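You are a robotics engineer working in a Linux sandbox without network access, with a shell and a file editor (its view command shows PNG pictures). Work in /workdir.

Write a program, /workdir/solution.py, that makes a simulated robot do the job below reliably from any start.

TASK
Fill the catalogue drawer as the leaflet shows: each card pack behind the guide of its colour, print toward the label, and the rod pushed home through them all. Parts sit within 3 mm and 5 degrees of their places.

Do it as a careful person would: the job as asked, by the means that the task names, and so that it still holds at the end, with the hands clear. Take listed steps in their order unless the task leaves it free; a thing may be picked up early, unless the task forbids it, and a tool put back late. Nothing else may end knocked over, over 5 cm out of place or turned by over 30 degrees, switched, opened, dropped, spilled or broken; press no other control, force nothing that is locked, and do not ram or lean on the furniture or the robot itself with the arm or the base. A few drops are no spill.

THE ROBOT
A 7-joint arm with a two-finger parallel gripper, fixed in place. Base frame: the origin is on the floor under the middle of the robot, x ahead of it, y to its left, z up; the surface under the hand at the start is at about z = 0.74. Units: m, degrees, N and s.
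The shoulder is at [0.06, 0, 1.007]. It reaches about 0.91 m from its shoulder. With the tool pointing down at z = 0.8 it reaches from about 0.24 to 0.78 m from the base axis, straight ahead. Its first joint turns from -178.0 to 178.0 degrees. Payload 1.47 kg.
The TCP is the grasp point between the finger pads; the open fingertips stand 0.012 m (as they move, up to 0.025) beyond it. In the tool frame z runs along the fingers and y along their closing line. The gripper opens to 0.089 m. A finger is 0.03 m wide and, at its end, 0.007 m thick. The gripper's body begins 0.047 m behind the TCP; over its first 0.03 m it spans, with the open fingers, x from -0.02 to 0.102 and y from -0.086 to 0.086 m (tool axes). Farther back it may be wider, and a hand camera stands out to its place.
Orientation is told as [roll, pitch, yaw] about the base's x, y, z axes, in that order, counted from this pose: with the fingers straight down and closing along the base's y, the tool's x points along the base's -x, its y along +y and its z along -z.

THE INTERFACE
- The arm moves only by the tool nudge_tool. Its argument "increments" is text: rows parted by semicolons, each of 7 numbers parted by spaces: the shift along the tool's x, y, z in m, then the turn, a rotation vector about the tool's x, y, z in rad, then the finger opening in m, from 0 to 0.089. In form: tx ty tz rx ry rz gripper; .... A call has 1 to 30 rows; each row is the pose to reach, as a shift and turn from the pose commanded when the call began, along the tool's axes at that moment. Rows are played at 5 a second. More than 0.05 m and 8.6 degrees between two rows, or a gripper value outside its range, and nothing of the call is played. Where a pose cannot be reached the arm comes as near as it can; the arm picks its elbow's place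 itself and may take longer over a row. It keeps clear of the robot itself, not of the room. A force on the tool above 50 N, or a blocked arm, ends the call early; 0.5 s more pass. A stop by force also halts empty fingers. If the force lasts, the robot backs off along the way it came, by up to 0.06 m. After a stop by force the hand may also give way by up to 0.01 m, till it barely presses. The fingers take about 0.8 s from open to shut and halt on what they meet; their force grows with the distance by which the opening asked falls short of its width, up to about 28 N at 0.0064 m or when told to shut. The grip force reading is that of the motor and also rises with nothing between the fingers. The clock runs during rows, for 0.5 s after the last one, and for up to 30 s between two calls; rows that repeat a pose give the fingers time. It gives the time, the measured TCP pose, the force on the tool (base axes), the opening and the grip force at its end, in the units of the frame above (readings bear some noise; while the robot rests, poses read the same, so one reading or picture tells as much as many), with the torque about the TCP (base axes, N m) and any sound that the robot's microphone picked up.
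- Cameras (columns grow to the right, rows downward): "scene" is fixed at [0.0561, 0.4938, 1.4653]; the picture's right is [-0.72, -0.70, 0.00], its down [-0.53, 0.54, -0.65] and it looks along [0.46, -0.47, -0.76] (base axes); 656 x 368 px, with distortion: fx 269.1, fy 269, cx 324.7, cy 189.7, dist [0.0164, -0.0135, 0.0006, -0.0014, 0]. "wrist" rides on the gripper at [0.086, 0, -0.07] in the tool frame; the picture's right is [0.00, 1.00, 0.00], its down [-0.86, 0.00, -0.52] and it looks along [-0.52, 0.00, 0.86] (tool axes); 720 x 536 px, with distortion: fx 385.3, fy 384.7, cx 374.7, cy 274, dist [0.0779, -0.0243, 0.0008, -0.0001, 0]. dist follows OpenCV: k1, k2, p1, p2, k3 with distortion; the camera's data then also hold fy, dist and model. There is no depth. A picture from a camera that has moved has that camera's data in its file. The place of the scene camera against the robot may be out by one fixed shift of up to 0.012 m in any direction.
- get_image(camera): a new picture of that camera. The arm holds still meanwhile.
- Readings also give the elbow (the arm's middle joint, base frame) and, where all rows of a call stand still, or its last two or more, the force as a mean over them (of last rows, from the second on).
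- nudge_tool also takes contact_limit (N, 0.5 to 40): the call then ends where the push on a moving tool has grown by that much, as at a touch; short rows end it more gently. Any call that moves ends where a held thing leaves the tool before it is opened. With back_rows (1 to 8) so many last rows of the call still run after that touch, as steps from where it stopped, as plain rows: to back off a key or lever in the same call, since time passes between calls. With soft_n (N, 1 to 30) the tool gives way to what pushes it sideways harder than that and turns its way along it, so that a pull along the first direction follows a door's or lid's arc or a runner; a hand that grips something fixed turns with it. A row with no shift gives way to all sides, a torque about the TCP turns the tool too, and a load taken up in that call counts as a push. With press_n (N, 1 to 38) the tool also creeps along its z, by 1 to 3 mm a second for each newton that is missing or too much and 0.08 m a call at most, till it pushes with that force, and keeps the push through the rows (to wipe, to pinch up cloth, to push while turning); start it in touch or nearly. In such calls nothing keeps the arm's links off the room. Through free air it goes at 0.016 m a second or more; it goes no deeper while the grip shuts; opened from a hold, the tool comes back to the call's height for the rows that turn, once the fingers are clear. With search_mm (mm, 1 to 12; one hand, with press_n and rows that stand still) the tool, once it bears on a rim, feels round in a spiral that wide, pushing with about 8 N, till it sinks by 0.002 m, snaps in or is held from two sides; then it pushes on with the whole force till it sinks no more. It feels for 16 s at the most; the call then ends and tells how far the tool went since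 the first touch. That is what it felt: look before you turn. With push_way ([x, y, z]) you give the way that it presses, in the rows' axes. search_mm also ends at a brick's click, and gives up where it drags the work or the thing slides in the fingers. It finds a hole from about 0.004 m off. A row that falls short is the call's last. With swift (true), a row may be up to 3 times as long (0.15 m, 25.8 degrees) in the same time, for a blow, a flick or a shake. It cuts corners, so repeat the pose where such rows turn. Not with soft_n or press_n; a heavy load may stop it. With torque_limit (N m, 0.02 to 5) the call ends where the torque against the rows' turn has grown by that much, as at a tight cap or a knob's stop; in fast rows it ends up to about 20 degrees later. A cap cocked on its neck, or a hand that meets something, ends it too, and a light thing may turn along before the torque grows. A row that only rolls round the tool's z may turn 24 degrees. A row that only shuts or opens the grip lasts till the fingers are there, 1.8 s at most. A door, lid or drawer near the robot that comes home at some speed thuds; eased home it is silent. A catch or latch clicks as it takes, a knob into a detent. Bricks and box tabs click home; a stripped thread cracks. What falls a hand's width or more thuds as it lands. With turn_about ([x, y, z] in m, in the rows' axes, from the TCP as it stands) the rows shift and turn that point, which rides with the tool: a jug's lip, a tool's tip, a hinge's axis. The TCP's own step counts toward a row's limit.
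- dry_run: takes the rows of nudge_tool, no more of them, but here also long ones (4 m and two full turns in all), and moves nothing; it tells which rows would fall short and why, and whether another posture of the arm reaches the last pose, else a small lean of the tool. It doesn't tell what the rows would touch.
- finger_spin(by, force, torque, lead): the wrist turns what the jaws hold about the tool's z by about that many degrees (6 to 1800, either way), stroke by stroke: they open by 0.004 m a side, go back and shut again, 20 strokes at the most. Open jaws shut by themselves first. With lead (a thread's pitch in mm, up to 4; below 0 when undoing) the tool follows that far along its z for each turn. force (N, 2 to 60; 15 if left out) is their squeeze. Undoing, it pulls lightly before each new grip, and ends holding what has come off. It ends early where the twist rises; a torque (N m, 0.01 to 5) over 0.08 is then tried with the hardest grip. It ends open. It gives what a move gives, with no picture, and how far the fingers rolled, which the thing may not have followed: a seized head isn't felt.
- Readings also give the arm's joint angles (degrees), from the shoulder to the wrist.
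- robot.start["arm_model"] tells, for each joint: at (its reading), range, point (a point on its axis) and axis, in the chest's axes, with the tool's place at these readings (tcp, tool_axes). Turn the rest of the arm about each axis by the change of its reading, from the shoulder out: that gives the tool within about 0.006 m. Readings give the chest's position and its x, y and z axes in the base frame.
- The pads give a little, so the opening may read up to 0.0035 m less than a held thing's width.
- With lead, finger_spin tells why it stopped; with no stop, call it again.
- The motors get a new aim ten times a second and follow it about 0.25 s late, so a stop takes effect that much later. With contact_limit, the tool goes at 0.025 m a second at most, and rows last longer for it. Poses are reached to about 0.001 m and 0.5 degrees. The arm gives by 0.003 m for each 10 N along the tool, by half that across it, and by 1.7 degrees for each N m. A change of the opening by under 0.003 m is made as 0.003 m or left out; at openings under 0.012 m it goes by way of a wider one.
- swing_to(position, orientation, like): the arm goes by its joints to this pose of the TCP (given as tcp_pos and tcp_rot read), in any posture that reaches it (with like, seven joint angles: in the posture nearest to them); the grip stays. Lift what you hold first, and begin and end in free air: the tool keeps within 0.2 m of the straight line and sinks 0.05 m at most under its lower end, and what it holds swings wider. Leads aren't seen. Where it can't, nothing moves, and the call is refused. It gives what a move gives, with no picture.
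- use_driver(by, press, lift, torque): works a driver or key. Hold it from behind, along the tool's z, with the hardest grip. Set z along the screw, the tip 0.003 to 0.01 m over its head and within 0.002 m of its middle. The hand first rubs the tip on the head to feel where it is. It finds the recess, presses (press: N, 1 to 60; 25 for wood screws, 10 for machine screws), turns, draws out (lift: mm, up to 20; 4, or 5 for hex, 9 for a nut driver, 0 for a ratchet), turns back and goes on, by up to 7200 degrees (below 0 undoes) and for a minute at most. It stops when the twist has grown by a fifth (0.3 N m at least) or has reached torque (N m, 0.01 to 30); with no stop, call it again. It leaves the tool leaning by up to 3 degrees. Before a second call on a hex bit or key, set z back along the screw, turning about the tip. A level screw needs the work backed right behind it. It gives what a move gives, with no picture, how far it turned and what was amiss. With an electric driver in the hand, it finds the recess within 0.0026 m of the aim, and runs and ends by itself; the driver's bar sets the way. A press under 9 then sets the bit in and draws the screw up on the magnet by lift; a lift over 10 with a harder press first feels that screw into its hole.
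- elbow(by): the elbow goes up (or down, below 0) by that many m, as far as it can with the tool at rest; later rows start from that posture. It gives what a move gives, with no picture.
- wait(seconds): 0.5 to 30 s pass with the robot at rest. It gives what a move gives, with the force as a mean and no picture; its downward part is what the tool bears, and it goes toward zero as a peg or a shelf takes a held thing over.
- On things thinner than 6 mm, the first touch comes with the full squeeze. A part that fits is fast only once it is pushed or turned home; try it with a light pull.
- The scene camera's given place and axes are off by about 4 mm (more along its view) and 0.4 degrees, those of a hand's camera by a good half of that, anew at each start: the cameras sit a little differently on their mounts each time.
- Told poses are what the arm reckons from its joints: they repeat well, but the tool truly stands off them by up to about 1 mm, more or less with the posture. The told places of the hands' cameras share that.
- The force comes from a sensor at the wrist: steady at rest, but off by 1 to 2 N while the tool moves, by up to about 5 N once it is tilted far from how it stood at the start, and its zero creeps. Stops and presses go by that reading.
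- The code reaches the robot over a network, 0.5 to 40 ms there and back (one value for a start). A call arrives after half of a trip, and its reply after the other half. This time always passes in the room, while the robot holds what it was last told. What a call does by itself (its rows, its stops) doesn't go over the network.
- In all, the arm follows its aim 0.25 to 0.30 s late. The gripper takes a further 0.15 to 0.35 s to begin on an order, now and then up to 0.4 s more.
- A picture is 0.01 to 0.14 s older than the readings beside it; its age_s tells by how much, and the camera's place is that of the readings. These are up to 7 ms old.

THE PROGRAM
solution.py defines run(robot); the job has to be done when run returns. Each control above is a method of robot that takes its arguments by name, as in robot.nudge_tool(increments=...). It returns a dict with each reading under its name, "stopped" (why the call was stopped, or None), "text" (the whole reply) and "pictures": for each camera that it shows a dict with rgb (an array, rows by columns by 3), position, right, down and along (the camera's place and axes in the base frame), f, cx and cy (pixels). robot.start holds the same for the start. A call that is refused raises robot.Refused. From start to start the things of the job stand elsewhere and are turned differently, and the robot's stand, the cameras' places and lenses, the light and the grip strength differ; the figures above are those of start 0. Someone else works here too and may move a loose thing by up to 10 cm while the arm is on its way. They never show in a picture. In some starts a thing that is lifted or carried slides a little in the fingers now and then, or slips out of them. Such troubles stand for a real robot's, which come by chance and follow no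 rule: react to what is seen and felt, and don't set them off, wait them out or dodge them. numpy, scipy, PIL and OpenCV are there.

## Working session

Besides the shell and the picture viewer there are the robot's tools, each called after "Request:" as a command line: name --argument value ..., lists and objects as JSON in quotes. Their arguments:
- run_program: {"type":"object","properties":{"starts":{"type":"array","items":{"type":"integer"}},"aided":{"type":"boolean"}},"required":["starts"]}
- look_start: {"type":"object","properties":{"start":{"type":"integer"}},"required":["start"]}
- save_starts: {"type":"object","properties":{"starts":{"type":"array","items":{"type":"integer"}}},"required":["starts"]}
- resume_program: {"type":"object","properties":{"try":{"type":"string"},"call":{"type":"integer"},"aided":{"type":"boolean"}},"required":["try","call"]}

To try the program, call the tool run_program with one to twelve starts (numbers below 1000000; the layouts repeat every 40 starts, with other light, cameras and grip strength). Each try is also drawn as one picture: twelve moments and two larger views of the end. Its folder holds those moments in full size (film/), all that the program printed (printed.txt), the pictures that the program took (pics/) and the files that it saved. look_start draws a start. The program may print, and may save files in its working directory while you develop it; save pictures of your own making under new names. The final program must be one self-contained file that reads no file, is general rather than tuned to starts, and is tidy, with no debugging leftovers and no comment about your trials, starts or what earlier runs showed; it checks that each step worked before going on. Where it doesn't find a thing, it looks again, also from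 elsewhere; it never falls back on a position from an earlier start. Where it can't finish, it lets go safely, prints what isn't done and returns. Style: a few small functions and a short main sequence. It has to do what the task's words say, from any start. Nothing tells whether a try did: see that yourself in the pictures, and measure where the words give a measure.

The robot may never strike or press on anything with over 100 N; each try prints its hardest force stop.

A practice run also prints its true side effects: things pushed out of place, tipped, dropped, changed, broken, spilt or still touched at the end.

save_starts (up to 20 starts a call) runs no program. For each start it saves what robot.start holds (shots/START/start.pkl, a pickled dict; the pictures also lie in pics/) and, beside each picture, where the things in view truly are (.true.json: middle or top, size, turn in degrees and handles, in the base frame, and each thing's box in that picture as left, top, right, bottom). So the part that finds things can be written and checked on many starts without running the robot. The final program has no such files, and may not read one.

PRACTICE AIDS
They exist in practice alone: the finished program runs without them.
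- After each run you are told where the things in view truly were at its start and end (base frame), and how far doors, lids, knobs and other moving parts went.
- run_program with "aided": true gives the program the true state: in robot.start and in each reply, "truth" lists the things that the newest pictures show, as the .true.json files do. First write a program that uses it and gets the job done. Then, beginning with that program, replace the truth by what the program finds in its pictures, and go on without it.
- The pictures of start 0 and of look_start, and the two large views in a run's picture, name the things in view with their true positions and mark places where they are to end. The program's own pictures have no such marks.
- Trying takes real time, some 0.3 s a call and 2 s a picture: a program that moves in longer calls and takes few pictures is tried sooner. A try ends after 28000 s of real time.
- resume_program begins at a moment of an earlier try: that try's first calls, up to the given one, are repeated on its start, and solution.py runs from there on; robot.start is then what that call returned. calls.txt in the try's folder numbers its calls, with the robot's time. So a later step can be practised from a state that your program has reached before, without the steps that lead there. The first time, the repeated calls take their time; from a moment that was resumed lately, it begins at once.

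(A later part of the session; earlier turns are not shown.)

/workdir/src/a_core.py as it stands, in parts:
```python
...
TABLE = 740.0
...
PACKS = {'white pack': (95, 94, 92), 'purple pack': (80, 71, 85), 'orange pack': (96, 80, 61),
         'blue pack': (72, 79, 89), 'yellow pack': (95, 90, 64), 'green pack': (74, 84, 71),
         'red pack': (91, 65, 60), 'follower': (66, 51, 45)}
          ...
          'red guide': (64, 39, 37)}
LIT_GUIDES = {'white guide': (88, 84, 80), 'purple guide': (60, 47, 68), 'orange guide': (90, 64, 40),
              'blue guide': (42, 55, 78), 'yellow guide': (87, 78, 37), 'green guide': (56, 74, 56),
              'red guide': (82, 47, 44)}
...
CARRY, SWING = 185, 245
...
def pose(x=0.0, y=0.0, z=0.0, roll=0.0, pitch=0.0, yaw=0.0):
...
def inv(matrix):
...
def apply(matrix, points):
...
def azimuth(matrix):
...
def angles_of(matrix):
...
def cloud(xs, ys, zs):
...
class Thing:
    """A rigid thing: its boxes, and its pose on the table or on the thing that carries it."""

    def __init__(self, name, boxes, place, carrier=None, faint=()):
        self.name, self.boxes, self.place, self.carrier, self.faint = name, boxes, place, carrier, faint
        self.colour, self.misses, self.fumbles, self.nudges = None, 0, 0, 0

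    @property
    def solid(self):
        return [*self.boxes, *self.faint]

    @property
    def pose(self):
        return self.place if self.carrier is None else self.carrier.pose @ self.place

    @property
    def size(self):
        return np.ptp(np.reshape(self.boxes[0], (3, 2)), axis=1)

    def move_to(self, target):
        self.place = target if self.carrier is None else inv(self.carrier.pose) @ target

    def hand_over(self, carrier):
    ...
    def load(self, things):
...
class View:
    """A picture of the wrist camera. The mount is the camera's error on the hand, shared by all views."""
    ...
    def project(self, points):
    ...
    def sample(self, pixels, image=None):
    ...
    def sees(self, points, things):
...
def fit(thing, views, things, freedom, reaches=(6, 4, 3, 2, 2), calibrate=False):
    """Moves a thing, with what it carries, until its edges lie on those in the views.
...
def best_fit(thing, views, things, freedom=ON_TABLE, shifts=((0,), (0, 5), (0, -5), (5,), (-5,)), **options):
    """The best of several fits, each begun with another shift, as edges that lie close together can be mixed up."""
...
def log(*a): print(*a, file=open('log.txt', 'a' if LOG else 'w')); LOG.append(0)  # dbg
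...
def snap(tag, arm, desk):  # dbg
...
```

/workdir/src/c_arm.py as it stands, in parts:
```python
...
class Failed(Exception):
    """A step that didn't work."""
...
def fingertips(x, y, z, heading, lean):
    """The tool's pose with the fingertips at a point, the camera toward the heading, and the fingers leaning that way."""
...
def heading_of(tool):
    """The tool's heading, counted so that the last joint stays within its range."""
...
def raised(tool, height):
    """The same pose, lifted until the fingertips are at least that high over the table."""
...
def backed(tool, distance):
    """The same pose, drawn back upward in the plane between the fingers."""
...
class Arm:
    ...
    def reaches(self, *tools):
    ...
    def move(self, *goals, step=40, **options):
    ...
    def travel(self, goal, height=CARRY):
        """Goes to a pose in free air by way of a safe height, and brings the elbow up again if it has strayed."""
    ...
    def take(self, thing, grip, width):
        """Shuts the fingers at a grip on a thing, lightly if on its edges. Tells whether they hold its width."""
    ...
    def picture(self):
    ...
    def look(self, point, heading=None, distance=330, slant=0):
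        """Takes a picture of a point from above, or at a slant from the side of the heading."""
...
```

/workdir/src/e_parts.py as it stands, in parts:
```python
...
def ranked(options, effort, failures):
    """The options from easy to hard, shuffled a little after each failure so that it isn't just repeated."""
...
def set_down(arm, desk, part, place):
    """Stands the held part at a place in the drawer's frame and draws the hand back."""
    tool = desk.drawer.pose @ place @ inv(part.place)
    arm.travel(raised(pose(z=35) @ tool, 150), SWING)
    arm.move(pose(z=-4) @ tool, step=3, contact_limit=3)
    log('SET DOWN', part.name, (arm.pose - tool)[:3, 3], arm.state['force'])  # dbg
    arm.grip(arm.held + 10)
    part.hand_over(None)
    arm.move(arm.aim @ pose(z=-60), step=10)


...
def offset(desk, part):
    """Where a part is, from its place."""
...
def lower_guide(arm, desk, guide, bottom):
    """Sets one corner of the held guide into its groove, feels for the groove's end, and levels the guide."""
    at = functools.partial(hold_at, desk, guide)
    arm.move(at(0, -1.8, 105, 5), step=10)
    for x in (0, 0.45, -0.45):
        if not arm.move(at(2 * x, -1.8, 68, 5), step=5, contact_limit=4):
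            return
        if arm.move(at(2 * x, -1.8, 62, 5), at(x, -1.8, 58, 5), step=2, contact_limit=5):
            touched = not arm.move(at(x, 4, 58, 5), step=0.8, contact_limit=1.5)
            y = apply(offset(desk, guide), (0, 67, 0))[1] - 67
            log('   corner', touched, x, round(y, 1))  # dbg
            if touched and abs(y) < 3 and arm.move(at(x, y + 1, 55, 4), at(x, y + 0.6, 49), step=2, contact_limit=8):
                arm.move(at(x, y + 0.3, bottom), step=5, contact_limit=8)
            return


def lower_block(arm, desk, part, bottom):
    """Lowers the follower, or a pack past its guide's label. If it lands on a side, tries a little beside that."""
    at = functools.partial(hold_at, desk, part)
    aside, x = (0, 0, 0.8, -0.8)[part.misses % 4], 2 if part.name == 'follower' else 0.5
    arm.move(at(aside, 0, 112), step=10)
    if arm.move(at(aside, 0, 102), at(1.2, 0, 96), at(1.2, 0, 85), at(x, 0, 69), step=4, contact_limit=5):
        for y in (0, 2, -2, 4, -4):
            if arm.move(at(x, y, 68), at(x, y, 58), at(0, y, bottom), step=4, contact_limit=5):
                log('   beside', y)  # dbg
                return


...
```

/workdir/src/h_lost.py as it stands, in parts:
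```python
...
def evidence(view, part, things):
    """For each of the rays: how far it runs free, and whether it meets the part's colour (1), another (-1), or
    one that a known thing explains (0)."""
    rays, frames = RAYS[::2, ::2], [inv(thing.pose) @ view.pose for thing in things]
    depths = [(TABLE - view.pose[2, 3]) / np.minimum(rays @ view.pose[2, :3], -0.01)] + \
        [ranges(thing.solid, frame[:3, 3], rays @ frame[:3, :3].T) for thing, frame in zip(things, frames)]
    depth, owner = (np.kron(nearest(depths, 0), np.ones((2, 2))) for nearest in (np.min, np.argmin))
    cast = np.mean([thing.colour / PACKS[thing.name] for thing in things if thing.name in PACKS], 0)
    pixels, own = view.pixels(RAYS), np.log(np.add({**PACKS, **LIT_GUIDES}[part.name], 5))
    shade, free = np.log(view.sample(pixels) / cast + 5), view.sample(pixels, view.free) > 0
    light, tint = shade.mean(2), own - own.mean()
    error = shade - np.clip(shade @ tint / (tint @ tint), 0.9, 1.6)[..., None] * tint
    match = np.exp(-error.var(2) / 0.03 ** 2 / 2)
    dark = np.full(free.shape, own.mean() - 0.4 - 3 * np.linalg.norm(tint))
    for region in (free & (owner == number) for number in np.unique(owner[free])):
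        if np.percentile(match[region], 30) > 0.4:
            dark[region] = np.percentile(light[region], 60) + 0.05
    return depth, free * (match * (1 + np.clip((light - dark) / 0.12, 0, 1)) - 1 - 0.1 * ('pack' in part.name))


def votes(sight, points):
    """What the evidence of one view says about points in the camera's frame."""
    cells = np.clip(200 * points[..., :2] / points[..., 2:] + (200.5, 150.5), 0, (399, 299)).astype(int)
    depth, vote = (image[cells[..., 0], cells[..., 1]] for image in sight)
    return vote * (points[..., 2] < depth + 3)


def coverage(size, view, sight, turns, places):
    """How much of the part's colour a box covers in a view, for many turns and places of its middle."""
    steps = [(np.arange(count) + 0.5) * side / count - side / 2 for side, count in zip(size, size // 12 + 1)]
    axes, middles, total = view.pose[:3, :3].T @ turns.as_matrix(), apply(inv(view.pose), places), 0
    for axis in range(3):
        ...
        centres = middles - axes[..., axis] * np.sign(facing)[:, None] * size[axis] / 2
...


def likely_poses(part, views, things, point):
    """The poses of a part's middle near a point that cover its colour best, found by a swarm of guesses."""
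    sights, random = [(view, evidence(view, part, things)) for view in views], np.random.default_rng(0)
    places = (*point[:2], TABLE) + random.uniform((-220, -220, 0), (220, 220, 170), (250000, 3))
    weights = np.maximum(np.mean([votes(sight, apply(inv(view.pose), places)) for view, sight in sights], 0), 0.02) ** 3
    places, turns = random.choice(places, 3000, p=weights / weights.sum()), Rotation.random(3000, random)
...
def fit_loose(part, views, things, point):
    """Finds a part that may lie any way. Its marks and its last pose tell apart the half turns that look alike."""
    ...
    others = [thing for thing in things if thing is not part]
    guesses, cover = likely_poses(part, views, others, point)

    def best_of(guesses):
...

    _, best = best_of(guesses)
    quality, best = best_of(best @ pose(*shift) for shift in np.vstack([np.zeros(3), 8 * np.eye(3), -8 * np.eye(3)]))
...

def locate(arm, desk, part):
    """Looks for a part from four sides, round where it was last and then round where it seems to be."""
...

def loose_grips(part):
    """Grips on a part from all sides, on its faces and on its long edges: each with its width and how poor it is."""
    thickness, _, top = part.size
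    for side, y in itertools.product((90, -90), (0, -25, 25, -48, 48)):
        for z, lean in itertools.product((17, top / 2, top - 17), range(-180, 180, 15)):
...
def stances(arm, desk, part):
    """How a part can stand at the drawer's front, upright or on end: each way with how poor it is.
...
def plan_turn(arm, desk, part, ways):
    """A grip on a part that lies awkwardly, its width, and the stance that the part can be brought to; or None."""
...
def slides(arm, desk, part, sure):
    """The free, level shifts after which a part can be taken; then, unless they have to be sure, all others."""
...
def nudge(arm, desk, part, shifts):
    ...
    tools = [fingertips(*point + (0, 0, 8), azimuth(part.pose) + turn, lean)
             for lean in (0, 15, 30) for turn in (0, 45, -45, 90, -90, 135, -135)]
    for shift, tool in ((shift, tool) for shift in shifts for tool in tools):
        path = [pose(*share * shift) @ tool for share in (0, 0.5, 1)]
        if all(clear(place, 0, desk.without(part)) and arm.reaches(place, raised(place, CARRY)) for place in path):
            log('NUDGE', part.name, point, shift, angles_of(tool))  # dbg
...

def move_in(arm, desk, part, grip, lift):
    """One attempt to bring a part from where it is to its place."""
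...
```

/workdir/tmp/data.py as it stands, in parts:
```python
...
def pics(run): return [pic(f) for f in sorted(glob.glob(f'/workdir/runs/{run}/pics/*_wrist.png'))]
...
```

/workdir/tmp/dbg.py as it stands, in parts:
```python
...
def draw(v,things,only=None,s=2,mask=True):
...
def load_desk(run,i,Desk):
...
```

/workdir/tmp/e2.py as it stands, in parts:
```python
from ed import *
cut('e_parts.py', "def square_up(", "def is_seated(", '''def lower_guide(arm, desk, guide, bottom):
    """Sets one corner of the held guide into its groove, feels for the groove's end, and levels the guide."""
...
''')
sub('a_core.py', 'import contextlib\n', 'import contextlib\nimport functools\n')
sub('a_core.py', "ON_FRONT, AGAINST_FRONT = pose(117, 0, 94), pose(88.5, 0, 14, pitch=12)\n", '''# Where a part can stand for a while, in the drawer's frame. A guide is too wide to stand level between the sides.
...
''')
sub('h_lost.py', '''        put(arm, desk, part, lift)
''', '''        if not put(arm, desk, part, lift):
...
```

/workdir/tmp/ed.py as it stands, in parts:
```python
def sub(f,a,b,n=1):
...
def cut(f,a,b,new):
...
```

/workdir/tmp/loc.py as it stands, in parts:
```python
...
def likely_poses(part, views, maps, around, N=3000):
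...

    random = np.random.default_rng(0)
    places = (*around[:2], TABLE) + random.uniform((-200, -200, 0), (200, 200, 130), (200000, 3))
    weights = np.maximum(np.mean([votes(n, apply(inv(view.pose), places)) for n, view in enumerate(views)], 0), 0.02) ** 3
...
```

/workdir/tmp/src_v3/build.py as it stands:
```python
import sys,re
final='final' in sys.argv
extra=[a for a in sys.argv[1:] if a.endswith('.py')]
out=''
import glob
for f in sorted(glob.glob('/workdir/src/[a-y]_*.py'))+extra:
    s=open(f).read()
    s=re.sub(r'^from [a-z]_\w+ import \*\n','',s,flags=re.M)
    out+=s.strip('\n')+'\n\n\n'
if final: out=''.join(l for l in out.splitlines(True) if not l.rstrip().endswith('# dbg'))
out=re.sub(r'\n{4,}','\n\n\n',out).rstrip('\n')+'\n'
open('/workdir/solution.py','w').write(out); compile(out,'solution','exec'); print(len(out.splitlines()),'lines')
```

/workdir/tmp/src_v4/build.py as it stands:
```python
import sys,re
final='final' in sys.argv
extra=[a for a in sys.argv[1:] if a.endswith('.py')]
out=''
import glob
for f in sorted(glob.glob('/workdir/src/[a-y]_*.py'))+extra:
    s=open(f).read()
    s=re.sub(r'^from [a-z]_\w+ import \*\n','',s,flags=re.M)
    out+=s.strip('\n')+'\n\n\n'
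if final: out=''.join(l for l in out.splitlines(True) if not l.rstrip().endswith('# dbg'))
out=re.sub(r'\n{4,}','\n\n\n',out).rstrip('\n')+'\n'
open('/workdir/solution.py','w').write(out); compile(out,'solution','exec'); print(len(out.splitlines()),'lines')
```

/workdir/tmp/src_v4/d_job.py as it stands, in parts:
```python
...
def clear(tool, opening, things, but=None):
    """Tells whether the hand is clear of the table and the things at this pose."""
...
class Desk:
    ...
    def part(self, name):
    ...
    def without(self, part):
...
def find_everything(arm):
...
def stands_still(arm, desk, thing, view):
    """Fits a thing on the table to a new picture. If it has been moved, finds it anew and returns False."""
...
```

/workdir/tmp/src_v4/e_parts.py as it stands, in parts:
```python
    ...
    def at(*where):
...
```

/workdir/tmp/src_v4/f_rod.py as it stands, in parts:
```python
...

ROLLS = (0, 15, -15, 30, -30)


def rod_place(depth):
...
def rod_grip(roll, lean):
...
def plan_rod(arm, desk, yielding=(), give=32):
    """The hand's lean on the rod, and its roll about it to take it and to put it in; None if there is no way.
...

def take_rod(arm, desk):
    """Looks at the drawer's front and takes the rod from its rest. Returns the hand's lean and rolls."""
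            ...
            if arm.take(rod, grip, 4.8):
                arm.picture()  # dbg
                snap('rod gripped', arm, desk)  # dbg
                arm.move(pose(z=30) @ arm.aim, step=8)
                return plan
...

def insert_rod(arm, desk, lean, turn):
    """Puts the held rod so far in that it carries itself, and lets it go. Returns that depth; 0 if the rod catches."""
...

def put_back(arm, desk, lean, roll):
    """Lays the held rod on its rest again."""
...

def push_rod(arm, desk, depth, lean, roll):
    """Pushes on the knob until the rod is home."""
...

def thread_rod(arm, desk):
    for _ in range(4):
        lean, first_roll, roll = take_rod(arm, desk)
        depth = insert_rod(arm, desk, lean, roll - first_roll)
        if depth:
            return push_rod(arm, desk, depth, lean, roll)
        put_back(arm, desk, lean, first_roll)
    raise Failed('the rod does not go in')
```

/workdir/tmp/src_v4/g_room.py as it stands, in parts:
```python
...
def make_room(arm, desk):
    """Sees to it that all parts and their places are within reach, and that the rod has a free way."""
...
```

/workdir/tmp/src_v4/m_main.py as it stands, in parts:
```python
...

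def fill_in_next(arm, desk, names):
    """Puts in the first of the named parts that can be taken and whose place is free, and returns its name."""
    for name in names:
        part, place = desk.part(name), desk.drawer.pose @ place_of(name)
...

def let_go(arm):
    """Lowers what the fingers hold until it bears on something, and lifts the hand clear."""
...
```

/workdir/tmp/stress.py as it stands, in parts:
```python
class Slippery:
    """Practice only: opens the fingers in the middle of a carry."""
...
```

```bash
cd /workdir && tail -16 runs/037_start18/log.txt | grep -v swing | cut -c1-120; cat > tmp/lv.py <<'EOF'
# usage: lv.py run k  -> the 4 views of the k-th 'located' snap (negative from the end) with overlay of loose parts
from dbg import *
from d_job import Desk
run=sys.argv[1]; P=pics(run); S=pickle.load(open(f'/workdir/runs/{run}/snaps.pkl','rb'))
i=[n for n,s in enumerate(S) if s[0]=='located'][int(sys.argv[2])]
desk,tag,count,mount,tool,width=load_desk(run,i,Desk)
loose=[t for t in desk.things if t.carrier is None and (t.name.split()[-1] in('guide','pack','follower','rod'))]
ims=[draw(View(P[c],mount,width),desk.things,loose,s=1,mask=False) for c in range(count-3,count+1)]
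cv2.imwrite('/workdir/tmp/a.png',np.vstack([np.hstack(ims[:2]),np.hstack(ims[2:])]))
EOF
cd tmp && python lv.py 037_start18 -4
```

```text
   drawer 0.8 [0.3 0.5] 0.0
   hand True [ 0.1 -0.   0. ] [-0.  0.  0.]
  stop row 8: the force on the [-1.5 -0.5 -0.2] [1.0, -0.5, 0.1]
   corner True 0 2.1
  stop row 6: the force on the [  4.3   0.8 -15.8] [3.3, 0.3, 1.4]
   down [ 0.3  2.6 47.7] [-3.4 -0.2  0.1] [3.3, 0.3, 1.4]
CAUGHT blue guide 47.7
  stop row 13: the force on th [  1.1   0.1 -12.8] [0.5, -0.5, 0.5]
SET DOWN blue guide [-1.1 -0.1  8.8] [0.5, -0.5, 0.5]
LOCATED blue guide 0.46 0.03 [640.7  66.3 808. ] [-119.4    0.4  109.4]
LOCATED blue guide 0.26 0.04 [635.7  55.2 772.9] [-47.3  -3.7  98.6]
LOCATED blue guide 0.39 0.03 [570.9  41.4 770.4] [-84.   -2.3 -73.8]
LOCATED blue guide 0.33 0.02 [627.1  56.5 778.9] [-47.3   2.8  96.9]
```

View /workdir/tmp/a.png

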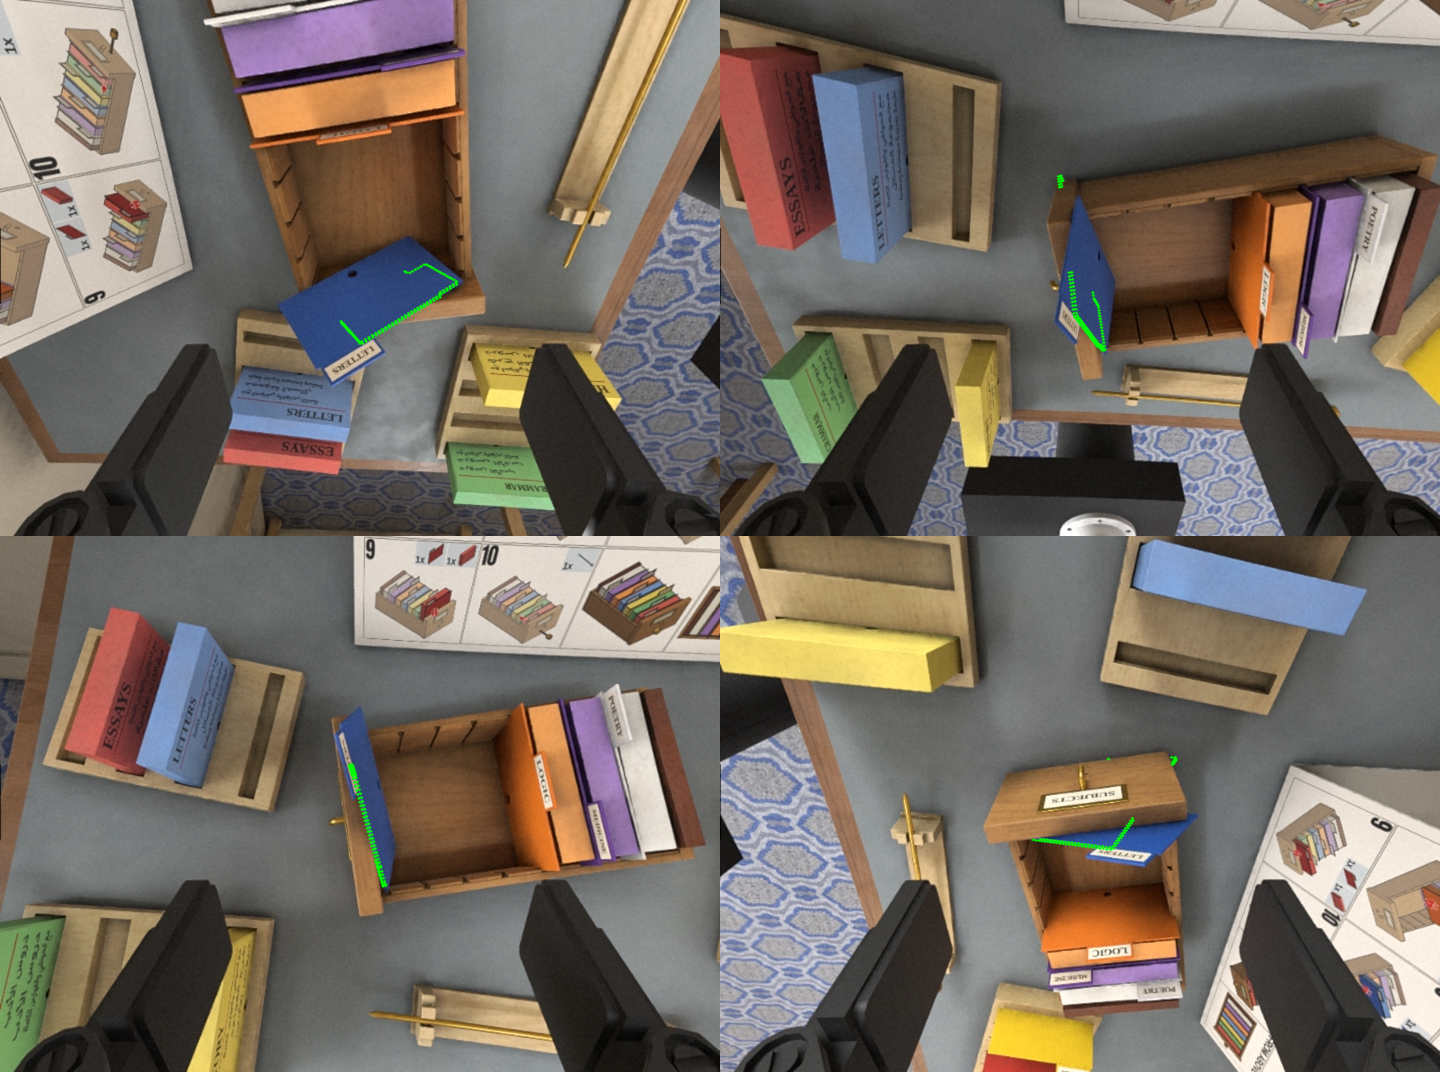

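```bash
cd /workdir && cat > tmp/t53.py <<'EOF'
from dbg import *
from h_lost import *
import glob,os
rows={}
for d in sorted(glob.glob('/workdir/runs/03[57]_*')):
    run=os.path.basename(d); S=pickle.load(open(d+'/snaps.pkl','rb')); col=pickle.load(open(d+'/colours.pkl','rb'))
    L=[l.split() for l in open(d+'/log.txt') if l.startswith('LOCATED')]
    if not L: continue
    P=pics(run); cast=np.mean([col[k]/PACKS[k] for k in PACKS],0); seen=set()
    for l,i in zip(L,[n for n,s in enumerate(S) if s[0]=='located']):
        name=l[1] if l[1]=='follower' else l[1]+' '+l[2]; q,cover=map(float,l[len(name.split())+1:][:2])
        if q<0.7 or name in seen: continue
        seen.add(name)
        desk,tag,count,mount,tool,width=load_desk(run,i,Desk); part=desk.part(name)
        for c in range(count-3,count+1):
            v=View(P[c],mount,width)
            for side in (1,-1):
                pts=apply(part.pose,cloud(side*(part.size[0]/2+0.2),range(-55,56,5),range(20,70,5))); ok=v.sees(pts,desk.things)
                e=apply(inv(part.pose),v.pose[:3,3])
                if ok.sum()>30 and abs(e[0])>0.25*np.linalg.norm(e):
                    rows.setdefault(name,[]).append(np.median(v.sample(v.project(pts))[ok],0)/cast)
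pickle.dump(rows,open('rows.pkl','wb'))
for k in sorted(rows):
    r=np.array(rows[k]); own=np.log(np.add({**PACKS,**LIT_GUIDES}[k],5)); tint=own-own.mean(); sh=np.log(r+5)
    s=sh@tint/(tint@tint); err=sh-np.clip(s,0.9,1.6)[:,None]*tint
    print(f'{k:13}',len(r),np.median(r,0).round(),'sat',np.percentile(s,[5,50,95]),'err',np.percentile(err.std(1)/0.03,[50,80,95]),'light',np.percentile(sh.mean(1)-own.mean(),[5,50,95]), round(-0.4-3*np.linalg.norm(tint),2))
EOF
cd tmp && python t53.py
```

```text
blue guide    10 [44. 55. 72.] sat [-0.07  0.8   0.91] err [0.77 1.23 7.55] light [-0.16 -0.01  0.05] -1.61
blue pack     4 [71. 77. 87.] sat [0.94 0.97 0.98] err [0.08 0.1  0.11] light [-0.05 -0.02 -0.  ] -0.82
follower      7 [61. 45. 38.] sat [1.   1.24 1.42] err [0.54 0.78 0.82] light [-0.23 -0.11 -0.01] -1.16
green guide   9 [44. 59. 42.] sat [0.99 1.11 1.19] err [0.57 0.77 1.13] light [-0.39 -0.23 -0.1 ] -1.03
green pack    7 [66. 76. 62.] sat [1.09 1.19 1.24] err [0.16 0.27 0.43] light [-0.22 -0.11 -0.05] -0.75
orange guide  16 [84. 60. 37.] sat [0.84 1.02 1.17] err [0.16 0.35 1.22] light [-0.34 -0.06  0.06] -1.99
orange pack   4 [93. 75. 53.] sat [1.06 1.18 1.29] err [0.13 0.2  0.28] light [-0.09 -0.08 -0.04] -1.31
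purple guide  23 [59. 48. 65.] sat [0.82 0.92 1.02] err [0.27 0.51 0.68] light [-0.27 -0.03  0.11] -1.13
purple pack   4 [75. 65. 78.] sat [1.01 1.03 1.08] err [0.31 0.43 0.43] light [-0.1  -0.07  0.07] -0.76
red guide     9 [65. 38. 34.] sat [0.86 0.94 1.12] err [0.4  0.59 0.68] light [-0.36 -0.2  -0.06] -1.74
white guide   12 [86. 84. 82.] sat [0.27 0.45 2.82] err [0.57 0.74 2.16] light [-0.34 -0.    0.08] -0.59
white pack    2 [89. 87. 85.] sat [1.4  1.51 1.61] err [0.07 0.08 0.08] light [-0.14 -0.07 -0.  ] -0.47
yellow guide  13 [83. 75. 36.] sat [0.71 1.01 1.14] err [0.25 0.36 2.6 ] light [-0.35 -0.05  0.05] -2.21
yellow pack   2 [87. 81. 55.] sat [1.08 1.13 1.18] err [0.08 0.1  0.12] light [-0.14 -0.11 -0.07] -1.25
```

```bash
cd /workdir && cat > tmp/e3.py <<'EOF'
from ed import *
sub('a_core.py', "'blue guide': (42, 55, 78)", "'blue guide': (46, 56, 71)")
sub('a_core.py', "'purple guide': (60, 47, 68)", "'purple guide': (60, 48, 66)")
sub('a_core.py', "'white guide': (88, 84, 80)", "'white guide': (87, 84, 81)")
sub('h_lost.py', "_, best = best_of(guesses)", "_, best = best_of(guesses + [before @ middle])")
sub('e_parts.py', "    part.hand_over(None)\n    arm.move(arm.aim @ pose(z=-60)", "    part.carrier, part.place = None, desk.drawer.pose @ place\n    arm.move(arm.aim @ pose(z=-60)")
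EOF
PYTHONPATH=tmp python tmp/e3.py; cat > tmp/t54.py <<'EOF'
from dbg import *
from h_lost import *
import h_lost
h_lost.log=lambda *a: print(*a)
ims=[]
for run,k,name in [('037_start18',-4,'blue guide'),('034_start118',-1,'blue guide')]:
    P=pics(run); S=pickle.load(open(f'/workdir/runs/{run}/snaps.pkl','rb')); col=pickle.load(open(f'/workdir/runs/{run}/colours.pkl','rb'))
    i=[n for n,s in enumerate(S) if s[0]=='located'][k]
    desk,tag,count,mount,tool,width=load_desk(run,i,Desk)
    for t in desk.things: t.colour=col.get(t.name)
    part=desk.part(name); views=[View(P[c],mount,width) for c in range(count-3,count+1)]
    fit_loose(part,views,desk.things,apply(part.pose,(0,0,37)))
    cast=np.mean([col[k]/PACKS[k] for k in PACKS],0)
    print([ (v.sample(v.project(apply(part.pose,[(0,0,45)])))/cast).round()[0] for v in views])
    ims.append(np.hstack([(evidence(v,part,desk.without(part))[1].T+1)*127 for v in views]))
cv2.imwrite('a.png',np.vstack(ims).clip(0,255).astype(np.uint8))
EOF
cd tmp && python t54.py 2>&1 | grep -v -i "gimbal\|fit_loose("
```

```text
LOCATED blue guide 0.74 0.26 [624.91  38.57 788.27] [-30.38  14.45 101.43]
[array([45., 55., 72.]), array([44., 52., 68.]), array([46., 53., 68.]), array([48., 45., 46.])]
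LOCATED blue guide 0.82 0.64 [ 685.79 -143.2   741.  ] [78.43 90.    0.  ]
[array([47., 58., 78.]), array([48., 57., 75.]), array([47., 57., 76.]), array([49., 59., 78.])]
```

View /workdir/tmp/a.png

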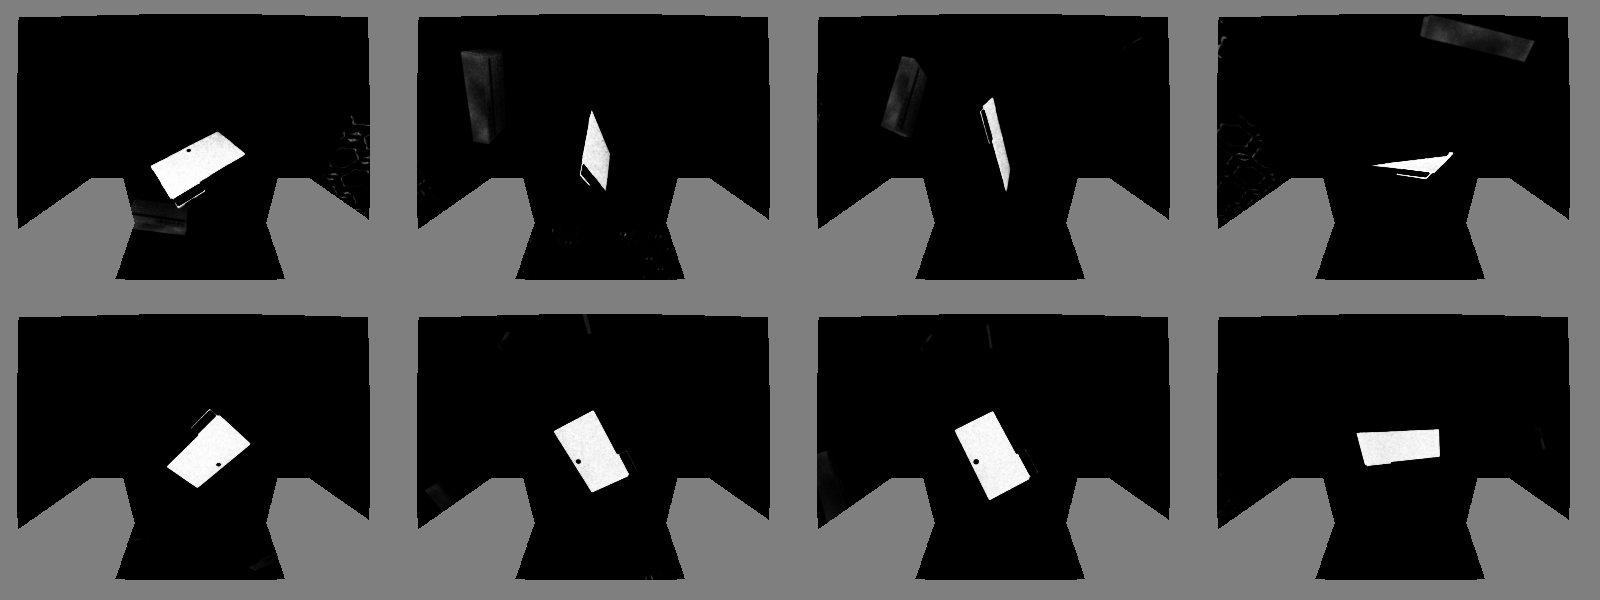

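```bash
cd /workdir && cat > tmp/e4.py <<'EOF'
from ed import *
cut('e_parts.py', "    for x in (0, 0.45, -0.45):", "def lower_block(", '''    for x, touch in ((0, 1.5), (0.45, 2.5), (-0.45, 2.5)):
        if not arm.move(at(2 * x, -1.8, 68, 5), step=5, contact_limit=4):
            return
        if arm.move(at(2 * x, -1.8, 62, 5), at(x, -1.8, 58, 5), step=2, contact_limit=5) and \\
                not arm.move(at(x, 4, 58, 5), step=0.8, contact_limit=touch):
            y = apply(offset(desk, guide), (0, 67, 0))[1] - 67
            log('   corner True', x, round(y, 1))  # dbg
            if abs(y) < 3 and arm.move(at(x, y + 1, 55, 4), at(x, y + 0.6, 49), step=2, contact_limit=8):
                arm.move(at(x, y + 0.3, bottom), step=5, contact_limit=8)
                return


''')
sub('h_lost.py', "for lean in (0, 15, 30) for turn", "for lean in (0, 12) for turn")
sub('h_lost.py', "arm.reaches(place, raised(place, CARRY))", "arm.reaches(place, raised(place, 160))")
sub('h_lost.py', '''    for side, y in itertools.product((90, -90), (0, -25, 25, -48, 48)):''', '''    for side, y in itertools.product((90, -90), (0, -25, 25, -48, 48) + (-66, 66) * ('guide' in part.name)):''')
EOF
PYTHONPATH=tmp python tmp/e4.py; cat > tmp/t55.py <<'EOF'
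from dbg import *
from h_lost import *
import time
class R: pass
for run,i,name in [('035_start210',15,'purple guide'),('035_start210',17,'purple guide'),('035_start210',19,'purple guide'),('035_start210',22,'purple guide'),('034_start118',-1,'blue guide')]:
    r=R(); r.start=pickle.load(open(f'/workdir/shots/{int(run[9:])%40}/start.pkl','rb')); arm=Arm(r)
    desk,*_=load_desk(run,i,Desk); part=desk.part(name); t=time.time()
    ways=stances(arm,desk,part); p=plan_turn(arm,desk,part,ways)
    print(run,i,len(ways),p and (apply(p[0],(0,0,25)),p[1],angles_of(part.pose@p[0])),round(time.time()-t,1))
    if not p: print('  ',next(slides(arm,desk,part,True),None),round(time.time()-t,1))
EOF
cd tmp && python t55.py; cat > t56.py <<'EOF'
from dbg import *
from h_lost import *
import glob,os
R=[];K=[]
for d in sorted(glob.glob('/workdir/runs/035_*')):
    run=os.path.basename(d); S=pickle.load(open(d+'/snaps.pkl','rb')); col=pickle.load(open(d+'/colours.pkl','rb'))
    P=pics(run); cast=np.mean([col[k]/PACKS[k] for k in PACKS],0)
    for i in [n for n,s in enumerate(S) if s[0]=='rod']:
        desk,tag,count,mount,tool,width=load_desk(run,i,Desk)
        if count>=len(P): continue
        v=View(P[count],mount,width)
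        f=lambda t,p: np.median(v.sample(v.project(apply(t.pose,p))),0)/cast
        print(run[9:],'shaft',f(desk.rod,cloud(range(-260,-30,5),(-1,0,1),2)).round(),'knob',f(desk.rod,cloud(range(3,18,2),range(-6,7,2),8)).round(),'rest',f(desk.rest,cloud(range(-200,-30,5),(-12,12),6)).round(),'drawer',f(desk.drawer,cloud(117,range(-70,70,5),94)).round())
EOF
python t56.py
```

```text
035_start210 15 2 None 9.0
   [-10.17  43.84   0.  ] 25.4
035_start210 17 2 None 9.7
   [-9.79 43.92  0.  ] 26.0
035_start210 19 2 None 8.8
   [13.62 42.89  0.  ] 24.4
035_start210 22 2 (array([  0. , -56. ,  37.5]), np.int64(2), array([-117.87,   -0.33,  -76.95])) 8.2
034_start118 -1 1 None 12.0
   None 33.1
201 shaft [87. 77. 50.] knob [91. 81. 57.] rest [94. 86. 73.] drawer [0. 0. 0.]
205 shaft [84. 74. 48.] knob [89. 78. 50.] rest [88. 80. 68.] drawer [81. 69. 53.]
209 shaft [83. 72. 47.] knob [88. 79. 51.] rest [85. 77. 65.] drawer [0. 0. 0.]
212 shaft [84. 74. 50.] knob [87. 78. 53.] rest [85. 78. 65.] drawer [0. 0. 0.]
215 shaft [81. 72. 47.] knob [86. 76. 52.] rest [84. 76. 64.] drawer [0. 0. 0.]
217 shaft [82. 72. 43.] knob [91. 81. 50.] rest [86. 79. 67.] drawer [0. 0. 0.]
219 shaft [82. 72. 47.] knob [92. 83. 56.] rest [86. 78. 66.] drawer [0. 0. 0.]
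221 shaft [78. 68. 44.] knob [86. 76. 51.] rest [81. 73. 62.] drawer [0. 0. 0.]
222 shaft [80. 71. 46.] knob [86. 76. 50.] rest [83. 76. 64.] drawer [0. 0. 0.]
223 shaft [80. 70. 46.] knob [87. 76. 49.] rest [82. 75. 63.] drawer [0. 0. 0.]
224 shaft [80. 69. 45.] knob [89. 80. 58.] rest [87. 80. 68.] drawer [0. 0. 0.]
```

```bash
cd /workdir && grep -h "rod plan\|rod in" runs/03[457]_*/log.txt | sed 's/ t .*//; s/  */ /g; s/\] \[.*/]/' | awk '/plan/{printf "\n%s",$0;next}{printf "%s",$0}' | sort -t')' -k2 | awk 'NR<6||NR%4==0'; cat > tmp/e5.py <<'EOF'
from ed import *
sub('a_core.py', '''LIT_GUIDES = {'white guide': (87, 84, 81), 'purple guide': (60, 48, 66), 'orange guide': (90, 64, 40),
              'blue guide': (46, 56, 71), 'yellow guide': (87, 78, 37), 'green guide': (56, 74, 56),
              'red guide': (82, 47, 44)}''', '''IN_THE_OPEN = {'white guide': (87, 84, 81), 'purple guide': (60, 48, 66), 'orange guide': (90, 64, 40),
               'blue guide': (46, 56, 71), 'yellow guide': (87, 78, 37), 'green guide': (56, 74, 56),
               'red guide': (82, 47, 44), 'rod': (83, 73, 49), **PACKS}''')
sub('h_lost.py', '{**PACKS, **LIT_GUIDES}[part.name]', 'IN_THE_OPEN[part.name]')
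sub('h_lost.py', '''def coverage(size''', '''def mean_votes(sights, points):
    return np.mean([votes(sight, apply(inv(view.pose), points)) for view, sight in sights], 0)


def coverage(size''')
sub('h_lost.py', 'def likely_poses(part, views, things, point):', 'def likely_poses(part, sights, point):')
sub('h_lost.py', '    sights, random = [(view, evidence(view, part, things)) for view in views], np.random.default_rng(0)\n', '    random = np.random.default_rng(0)\n')
sub('h_lost.py', 'np.maximum(np.mean([votes(sight, apply(inv(view.pose), places)) for view, sight in sights], 0), 0.02) ** 3', 'np.maximum(mean_votes(sights, places), 0.02) ** 3')
sub('h_lost.py', 'likely_poses(part, views, others, point)', 'likely_poses(part, [(view, evidence(view, part, others)) for view in views], point)')
cut('h_lost.py', 'def locate(', 'def loose_grips(', '''def fit_loose_rod(rod, views, things, point):
    """Finds the rod as a line of its colour, with the knob at one end."""
    sights = [(view, evidence(view, rod, [thing for thing in things if thing is not rod])) for view in views]
    (line, *_), _ = likely_poses(rod, sights, point)
    line, knob = pose(*line[:3, 3], 0, *angles_of(line)[1:]), cloud(range(1, 20, 2), (-6, 6), 0)
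    ends = [line @ pose(yaw=yaw) @ pose(x) for yaw in (0, 180) for x in range(40, 220)]
    rod.move_to(max(ends, key=lambda end: mean_votes(sights, apply(end, knob)).sum()))
    quality = fit(rod, views, things, (2, 3, 3, 0, 2, 2))  # dbg
    log('LOCATED rod', round(quality, 2), mean_votes(sights, apply(rod.pose, knob)).mean().round(2), rod.pose[:3, 3], angles_of(rod.pose))  # dbg
    return quality  # dbg
    return fit(rod, views, things, (2, 3, 3, 0, 2, 2))


def locate(arm, desk, part):
    """Looks for a part from four sides, round where it was last and then round where it seems to be."""
    part.hand_over(None)
    last, point = part.pose, np.r_[part.middle[:2], TABLE + 50]
    fit_part = fit_loose_rod if part is desk.rod else fit_loose
    for turn in (90, 70, 110, 50):
        sides = ((-turn, 30), (0, 30), (0, -20), (turn, 30))
        views = [view for heading, slant in sides
                 for view in arm.look(point, azimuth(pose(*point)) + heading, 340, slant)]
        part.move_to(last)
        quality = fit_part(part, views, desk.things, point) if len(views) > 1 else 0
        snap('located', arm, desk)  # dbg
        if quality > (0.55 if np.linalg.norm((part.middle - point)[:2]) < 80 else 0.85):
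            return
        point = part.middle if quality > 0.3 else point
    raise Failed(f'the {part.name} has fallen and was not found again')


''')
sub('a_core.py', '''    def move_to(self, target):''', '''    @property
    def middle(self):
        return apply(self.pose, np.reshape(self.boxes[0], (3, 2)).mean(1))

    def move_to(self, target):''')
cut('f_rod.py', 'def take_rod(', 'def insert_rod(', '''def see_rod(arm, desk):
    """Looks at the drawer's front, and then at the rod. Tells whether it lies on its rest."""
    rod, drawer = desk.rod, desk.drawer
    for _ in range(3):
        for view in arm.look(apply(drawer.pose, (90, 0, 60)), heading_of(drawer.pose @ rod_grip(0, 0)), 260, slant=20):
            stands_still(arm, desk, drawer, view)
        snap('front', arm, desk)  # dbg
        for view in arm.look(apply(rod.pose, (-100, 0, 0)), heading_of(rod.pose @ rod_grip(0, 0)), distance=260):
            if stands_still(arm, desk, desk.rest, view):
                quality = best_fit(rod, [view], desk.things, (5, 1, 0, 0, 0, 0.5), [(0,), (6,), (-6,), (12,)])
                log('rod seen', round(quality, 2), rod.place[:3, 3], 't', arm.state['time_s'])  # dbg
                snap('rod', arm, desk)  # dbg
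                return quality > 0.5
    return False


def take_rod(arm, rod, grip):
    """Takes the rod and lifts it a little. Returns False if the hand doesn't get hold of it."""
    tool = rod.pose @ grip
    arm.opening = 20.0
    arm.travel(raised(pose(z=35) @ tool, 130), 130)
    arm.move(backed(tool, 35), step=10)
    if arm.move(tool, step=5, contact_limit=5) and arm.take(rod, grip, 4.8):
        arm.move(pose(z=30) @ arm.aim, step=8)
        return True
    rod.fumbles += 1
    arm.grip(20)
    return False


''')
cut('f_rod.py', 'def put_back(', 'def push_rod(', '''def put_back(arm, desk):
    """Lays the held rod on its rest again."""
    tool = desk.rest.pose @ ON_REST @ inv(desk.rod.place)
    arm.travel(pose(z=60) @ tool)
    arm.move(tool, step=3, contact_limit=4)
    log('ROD back', (arm.pose - tool)[2, 3].round(1))  # dbg
    arm.grip(20)
    desk.rod.carrier, desk.rod.place = desk.rest, ON_REST


''')
cut('f_rod.py', '\n\ndef thread_rod(', None, '')
sub('f_rod.py', "ROLLS = (0, 15, -15, 30, -30)\n", "ROLLS = (0, 15, -15, 30, -30)\nON_REST = pose(4, 0, 32)\n")
sub('f_rod.py', "    arm.picture()  # dbg\n    snap('rod over', arm, desk)  # dbg\n", "")
s = open('/workdir/src/h_lost.py').read(); i = s.index('def move_in(')
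open('/workdir/src/h_lost.py', 'w').write(s[:i] + '''def recover_rod(arm, desk):
    """One attempt to bring the rod from where it has fallen back to its rest."""
    def effort(option):
        x, depth, roll, heading, lean = option
        return abs(x + 90) / 3 - 3 * depth + abs(roll) + abs(lean) + heading / 10

    rod = desk.rod
    locate(arm, desk, rod)
    options = itertools.product(range(-50, -180, -20), (10, 6, 4), ROLLS, (0, 180), (0, 15, -15))
    for x, depth, roll, heading, lean in ranked(options, effort, rod.fumbles):
        grip = pose(roll=roll) @ fingertips(x, 0, -depth, heading, lean)
        if all(clear(tool, 20, desk.without(rod)) and arm.reaches(tool, raised(tool, 160))
               for tool in (rod.pose @ grip, backed(rod.pose @ grip, 35), desk.rest.pose @ ON_REST @ grip)):
            log('ROD grip', x, depth, roll, heading, lean)  # dbg
            if take_rod(arm, rod, grip):
                put_back(arm, desk)
            return
    raise Failed('the rod cannot be taken as it lies')
''')
sub('m_main.py', 'def fill_in_next(', s[i:] + '\n\ndef fill_in_next(')
sub('m_main.py', 'def let_go(', '''def thread_rod(arm, desk):
    """Puts the rod through the filled drawer. If it catches or falls, begins again from its rest."""
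    for _ in range(8):
        try:
            if desk.rod.carrier is None or not see_rod(arm, desk):
                recover_rod(arm, desk)
                continue
            plan = plan_rod(arm, desk) or plan_rod(arm, desk, desk.stands, give=3)
            log('rod plan', plan)  # dbg
            if plan is None:
                raise Failed('the rod has no free way in')
            lean, first_roll, roll = plan
            if take_rod(arm, desk.rod, rod_grip(first_roll, lean)):
                if depth := insert_rod(arm, desk, lean, roll - first_roll):
                    return push_rod(arm, desk, depth, lean, roll)
                put_back(arm, desk)
        except Dropped:
            desk.rod.hand_over(None)
            arm.grip(20)
    raise Failed('the rod does not go in')


def let_go(''')
EOF
cp -r src tmp/src_v5; PYTHONPATH=tmp python tmp/e5.py; grep -n "rod plan" runs/035_start{209,217,205,221}/log.txt; for s in 209 217 205 221; do grep get_image runs/035_start$s/calls.txt | tail -5 | tr '\n' ';'; echo; done
```

```text
rod plan (0, 0, 30) 0.55 [-0.2 0.2 32. ] rod in [-23.4 -0.3 23.9]
rod plan (0, 0, 0) 0.57 [-0.1 0.5 32. ] rod in [-23.5 0.3 23.6]
rod plan (0, 0, 0) 0.57 [-0.3 0. 32. ] rod in [-11.1 0.6 24.6]
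rod plan (0, 0, 0) 0.58 [-0.1 0.1 32. ] rod in [-23.8 0.6 24.1]
rod plan (0, 0, 15) 0.62 [-0.4 0.3 32. ] rod in [-23.6 -0. 24.1]
rod plan (0, 0, 30) 0.67 [-0.8 0.5 32. ] rod in [-24. -0.8 25. ]
rod plan (0, 0, 0) 0.71 [-0. 0.4 32. ] rod in [-24.8 -0.2 23.6]
rod plan (0, 0, 15) 0.75 [-0.2 0.2 32. ] rod in [-23.7 -0.2 24. ]
runs/035_start209/log.txt:182:rod plan (0, 0, 0) 0.62 [-0.4  0.1 32. ] t 641.1
runs/035_start217/log.txt:176:rod plan (0, 0, 15) 0.68 [-0.8  0.3 32. ] t 624.5
runs/035_start205/log.txt:202:rod plan (0, 0, 15) 0.75 [-0.2  0.2 32. ] t 735.1
runs/035_start221/log.txt:186:rod plan (0, 0, 15) 0.75 [-0.2  0.4 32. ] t 672.8
397 631.5 s get_image;400 636.8 s get_image;403 641.1 s get_image;409 650.7 s get_image;414 656.4 s get_image;
389 614.6 s get_image;392 620.0 s get_image;395 624.5 s get_image;401 634.0 s get_image;405 639.3 s get_image;
446 724.0 s get_image;450 730.8 s get_image;453 735.1 s get_image;459 744.4 s get_image;463 750.9 s get_image;
419 662.8 s get_image;422 668.4 s get_image;425 672.8 s get_image;432 683.3 s get_image;436 688.4 s get_image;
```

```bash
cd /workdir/tmp && cat > t56.py <<'EOF'
from dbg import *
from h_lost import *
import glob,os
for d in sorted(glob.glob('/workdir/runs/035_*'))[:8]:
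    run=os.path.basename(d); S=pickle.load(open(d+'/snaps.pkl','rb')); col=pickle.load(open(d+'/colours.pkl','rb'))
    P=pics(run)
    for i in [n for n,s in enumerate(S) if s[0]=='rod']:
        desk,tag,count,mount,tool,width=load_desk(run,i,Desk)
        for t in desk.things: t.colour=col.get(t.name)
        v=View(P[count],mount,width); rod=desk.rod; out=[]
        for x0,y0 in ((4,0),(-4,0),(-10,0),(10,0),(0,12),(0,30)):
            rod.place=pose(x0,y0,32); q=best_fit(rod,[v],desk.things,(5,1,0,0,0,0.5),[(0,),(6,),(-6,),(12,)]); out.append((round(float(q),2),round(float(rod.place[0,3]),1)))
        sights=[(v,evidence(v,rod,desk.without(rod)))]
        print(run[9:],out,[mean_votes(sights,apply(desk.rest.pose,cloud(range(-260,15,4),y,32))).mean().round(2).item() for y in (0,1.5,12)])
EOF
python t56.py
```

```text
201 [(0.63, 1.1), (0.7, -9.7), (0.7, -9.7), (0.63, 1.1), (0.27, 0.6), (0.0, -0.0)] [0.64, 0.97, -0.96]
205 [(0.66, 11.0), (0.7, -9.8), (0.7, -9.8), (0.66, 11.0), (0.2, -0.1), (0.02, -0.7)] [0.91, 0.95, -0.96]
209 [(0.68, 17.8), (0.7, -2.9), (0.69, -8.8), (0.68, 17.8), (0.32, -8.6), (0.02, -0.0)] [0.87, 0.98, -0.95]
212 [(0.72, 0.7), (0.7, -9.7), (0.7, -9.7), (0.72, 0.7), (0.3, 0.5), (0.0, 0.0)] [0.28, 0.94, -0.96]
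215 [(0.46, -1.4), (0.75, 0.0), (0.75, 0.0), (0.45, 19.9), (0.2, 0.0), (0.01, -0.1)] [0.77, 0.98, -0.94]
217 [(0.68, -1.2), (0.72, 0.1), (0.71, -9.8), (0.63, 1.0), (0.3, 0.8), (0.01, 0.0)] [0.84, 0.88, -0.94]
219 [(0.58, 2.1), (0.7, -8.7), (0.7, -8.7), (0.58, 2.1), (0.24, -0.4), (0.01, 0.1)] [0.87, 0.97, -0.97]
```

```bash
cd /workdir && cat > tmp/e6.py <<'EOF'
from ed import *
cut('f_rod.py', 'def see_rod(', 'def take_rod(', '')
cut('h_lost.py', 'def fit_loose_rod(', 'def locate(', '''def find_knob(rod, sights, places):
    """Moves the rod to the one of these poses at which its knob shows best. Returns the share of it that shows."""
    knob, shaft = cloud(range(1, 20, 2), (-6, 6), 0), cloud(range(-260, 0, 8), (-1.5, 1.5), 0)
    rod.move_to(max(places, key=lambda place: mean_votes(sights, apply(place, knob)).sum()))
    return (1 + mean_votes(sights, apply(rod.pose, np.vstack([knob, shaft]))).mean()) / 2


def fit_loose_rod(rod, views, things, point):
    """Finds the rod as a line of its colour, with the knob at one end."""
    sights = sights_of(rod, views, things)
    (line, *_), _ = likely_poses(rod, sights, point)
    line = pose(*line[:3, 3], 0, *angles_of(line)[1:])
    quality = find_knob(rod, sights, [line @ pose(yaw=yaw) @ pose(x) for yaw in (0, 180) for x in range(40, 220)])
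    fit(rod, views, things, (0, 2, 2, 0, 1, 1), (3, 2, 2))
    log('LOCATED rod', round(quality, 2), 0, rod.pose[:3, 3], angles_of(rod.pose))  # dbg
    return quality


''')
sub('h_lost.py', '''def votes(sight''', '''def sights_of(part, views, things):
    return [(view, evidence(view, part, [thing for thing in things if thing is not part])) for view in views]


def votes(sight''')
sub('h_lost.py', 'likely_poses(part, [(view, evidence(view, part, others)) for view in views], point)', 'likely_poses(part, sights_of(part, views, things), point)')
sub('h_lost.py', 'def recover_rod(', '''def see_rod(arm, desk):
    """Looks at the drawer's front, and then at the rod. Tells whether it lies on its rest."""
    rod, drawer = desk.rod, desk.drawer
    for _ in range(3):
        for view in arm.look(apply(drawer.pose, (90, 0, 60)), heading_of(drawer.pose @ rod_grip(0, 0)), 260, slant=20):
            stands_still(arm, desk, drawer, view)
        snap('front', arm, desk)  # dbg
        for view in arm.look(apply(rod.pose, (-100, 0, 0)), heading_of(rod.pose @ rod_grip(0, 0)), distance=260):
            if stands_still(arm, desk, desk.rest, view):
                places = [desk.rest.pose @ ON_REST @ pose(x) for x in range(-14, 40)]
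                quality = find_knob(rod, sights_of(rod, [view], desk.things), places)
                fit(rod, [view], desk.things, (0, 1, 0, 0, 0, 0.5))
                log('rod seen', round(quality, 2), rod.place[:3, 3], 't', arm.state['time_s'])  # dbg
                snap('rod', arm, desk)  # dbg
                return quality > 0.6
    return False


def recover_rod(''')
EOF
PYTHONPATH=tmp python tmp/e6.py; cat > tmp/x11.py <<'EOF'
def run(robot):
    """Practice: the rod alone, with forced drops."""
    robot = Slippery(robot, int(robot.start['tcp_pos'][0] * 1e4))
    arm = Arm(robot)
    desk = find_everything(arm); make_room(arm, desk)
    real, left = globals()['take_rod'], [4]
    def forced(arm, rod, grip):
        on_rest = rod.carrier is not None
        held = real(arm, rod, grip)
        if held and on_rest and left[0]:
            left[0] -= 1; robot.left = int(robot.rng.integers(0, 13)); log('FORCED rod', robot.left)
        return held
    globals()['take_rod'] = forced
    for _ in range(2):
        try:
            thread_rod(arm, desk); print('home'); break
        except Failed as f:
            print(f)
    let_go(arm)
EOF
cd src && python build.py ../tmp/stress.py ../tmp/x11.py
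```

```text
1574 lines
```

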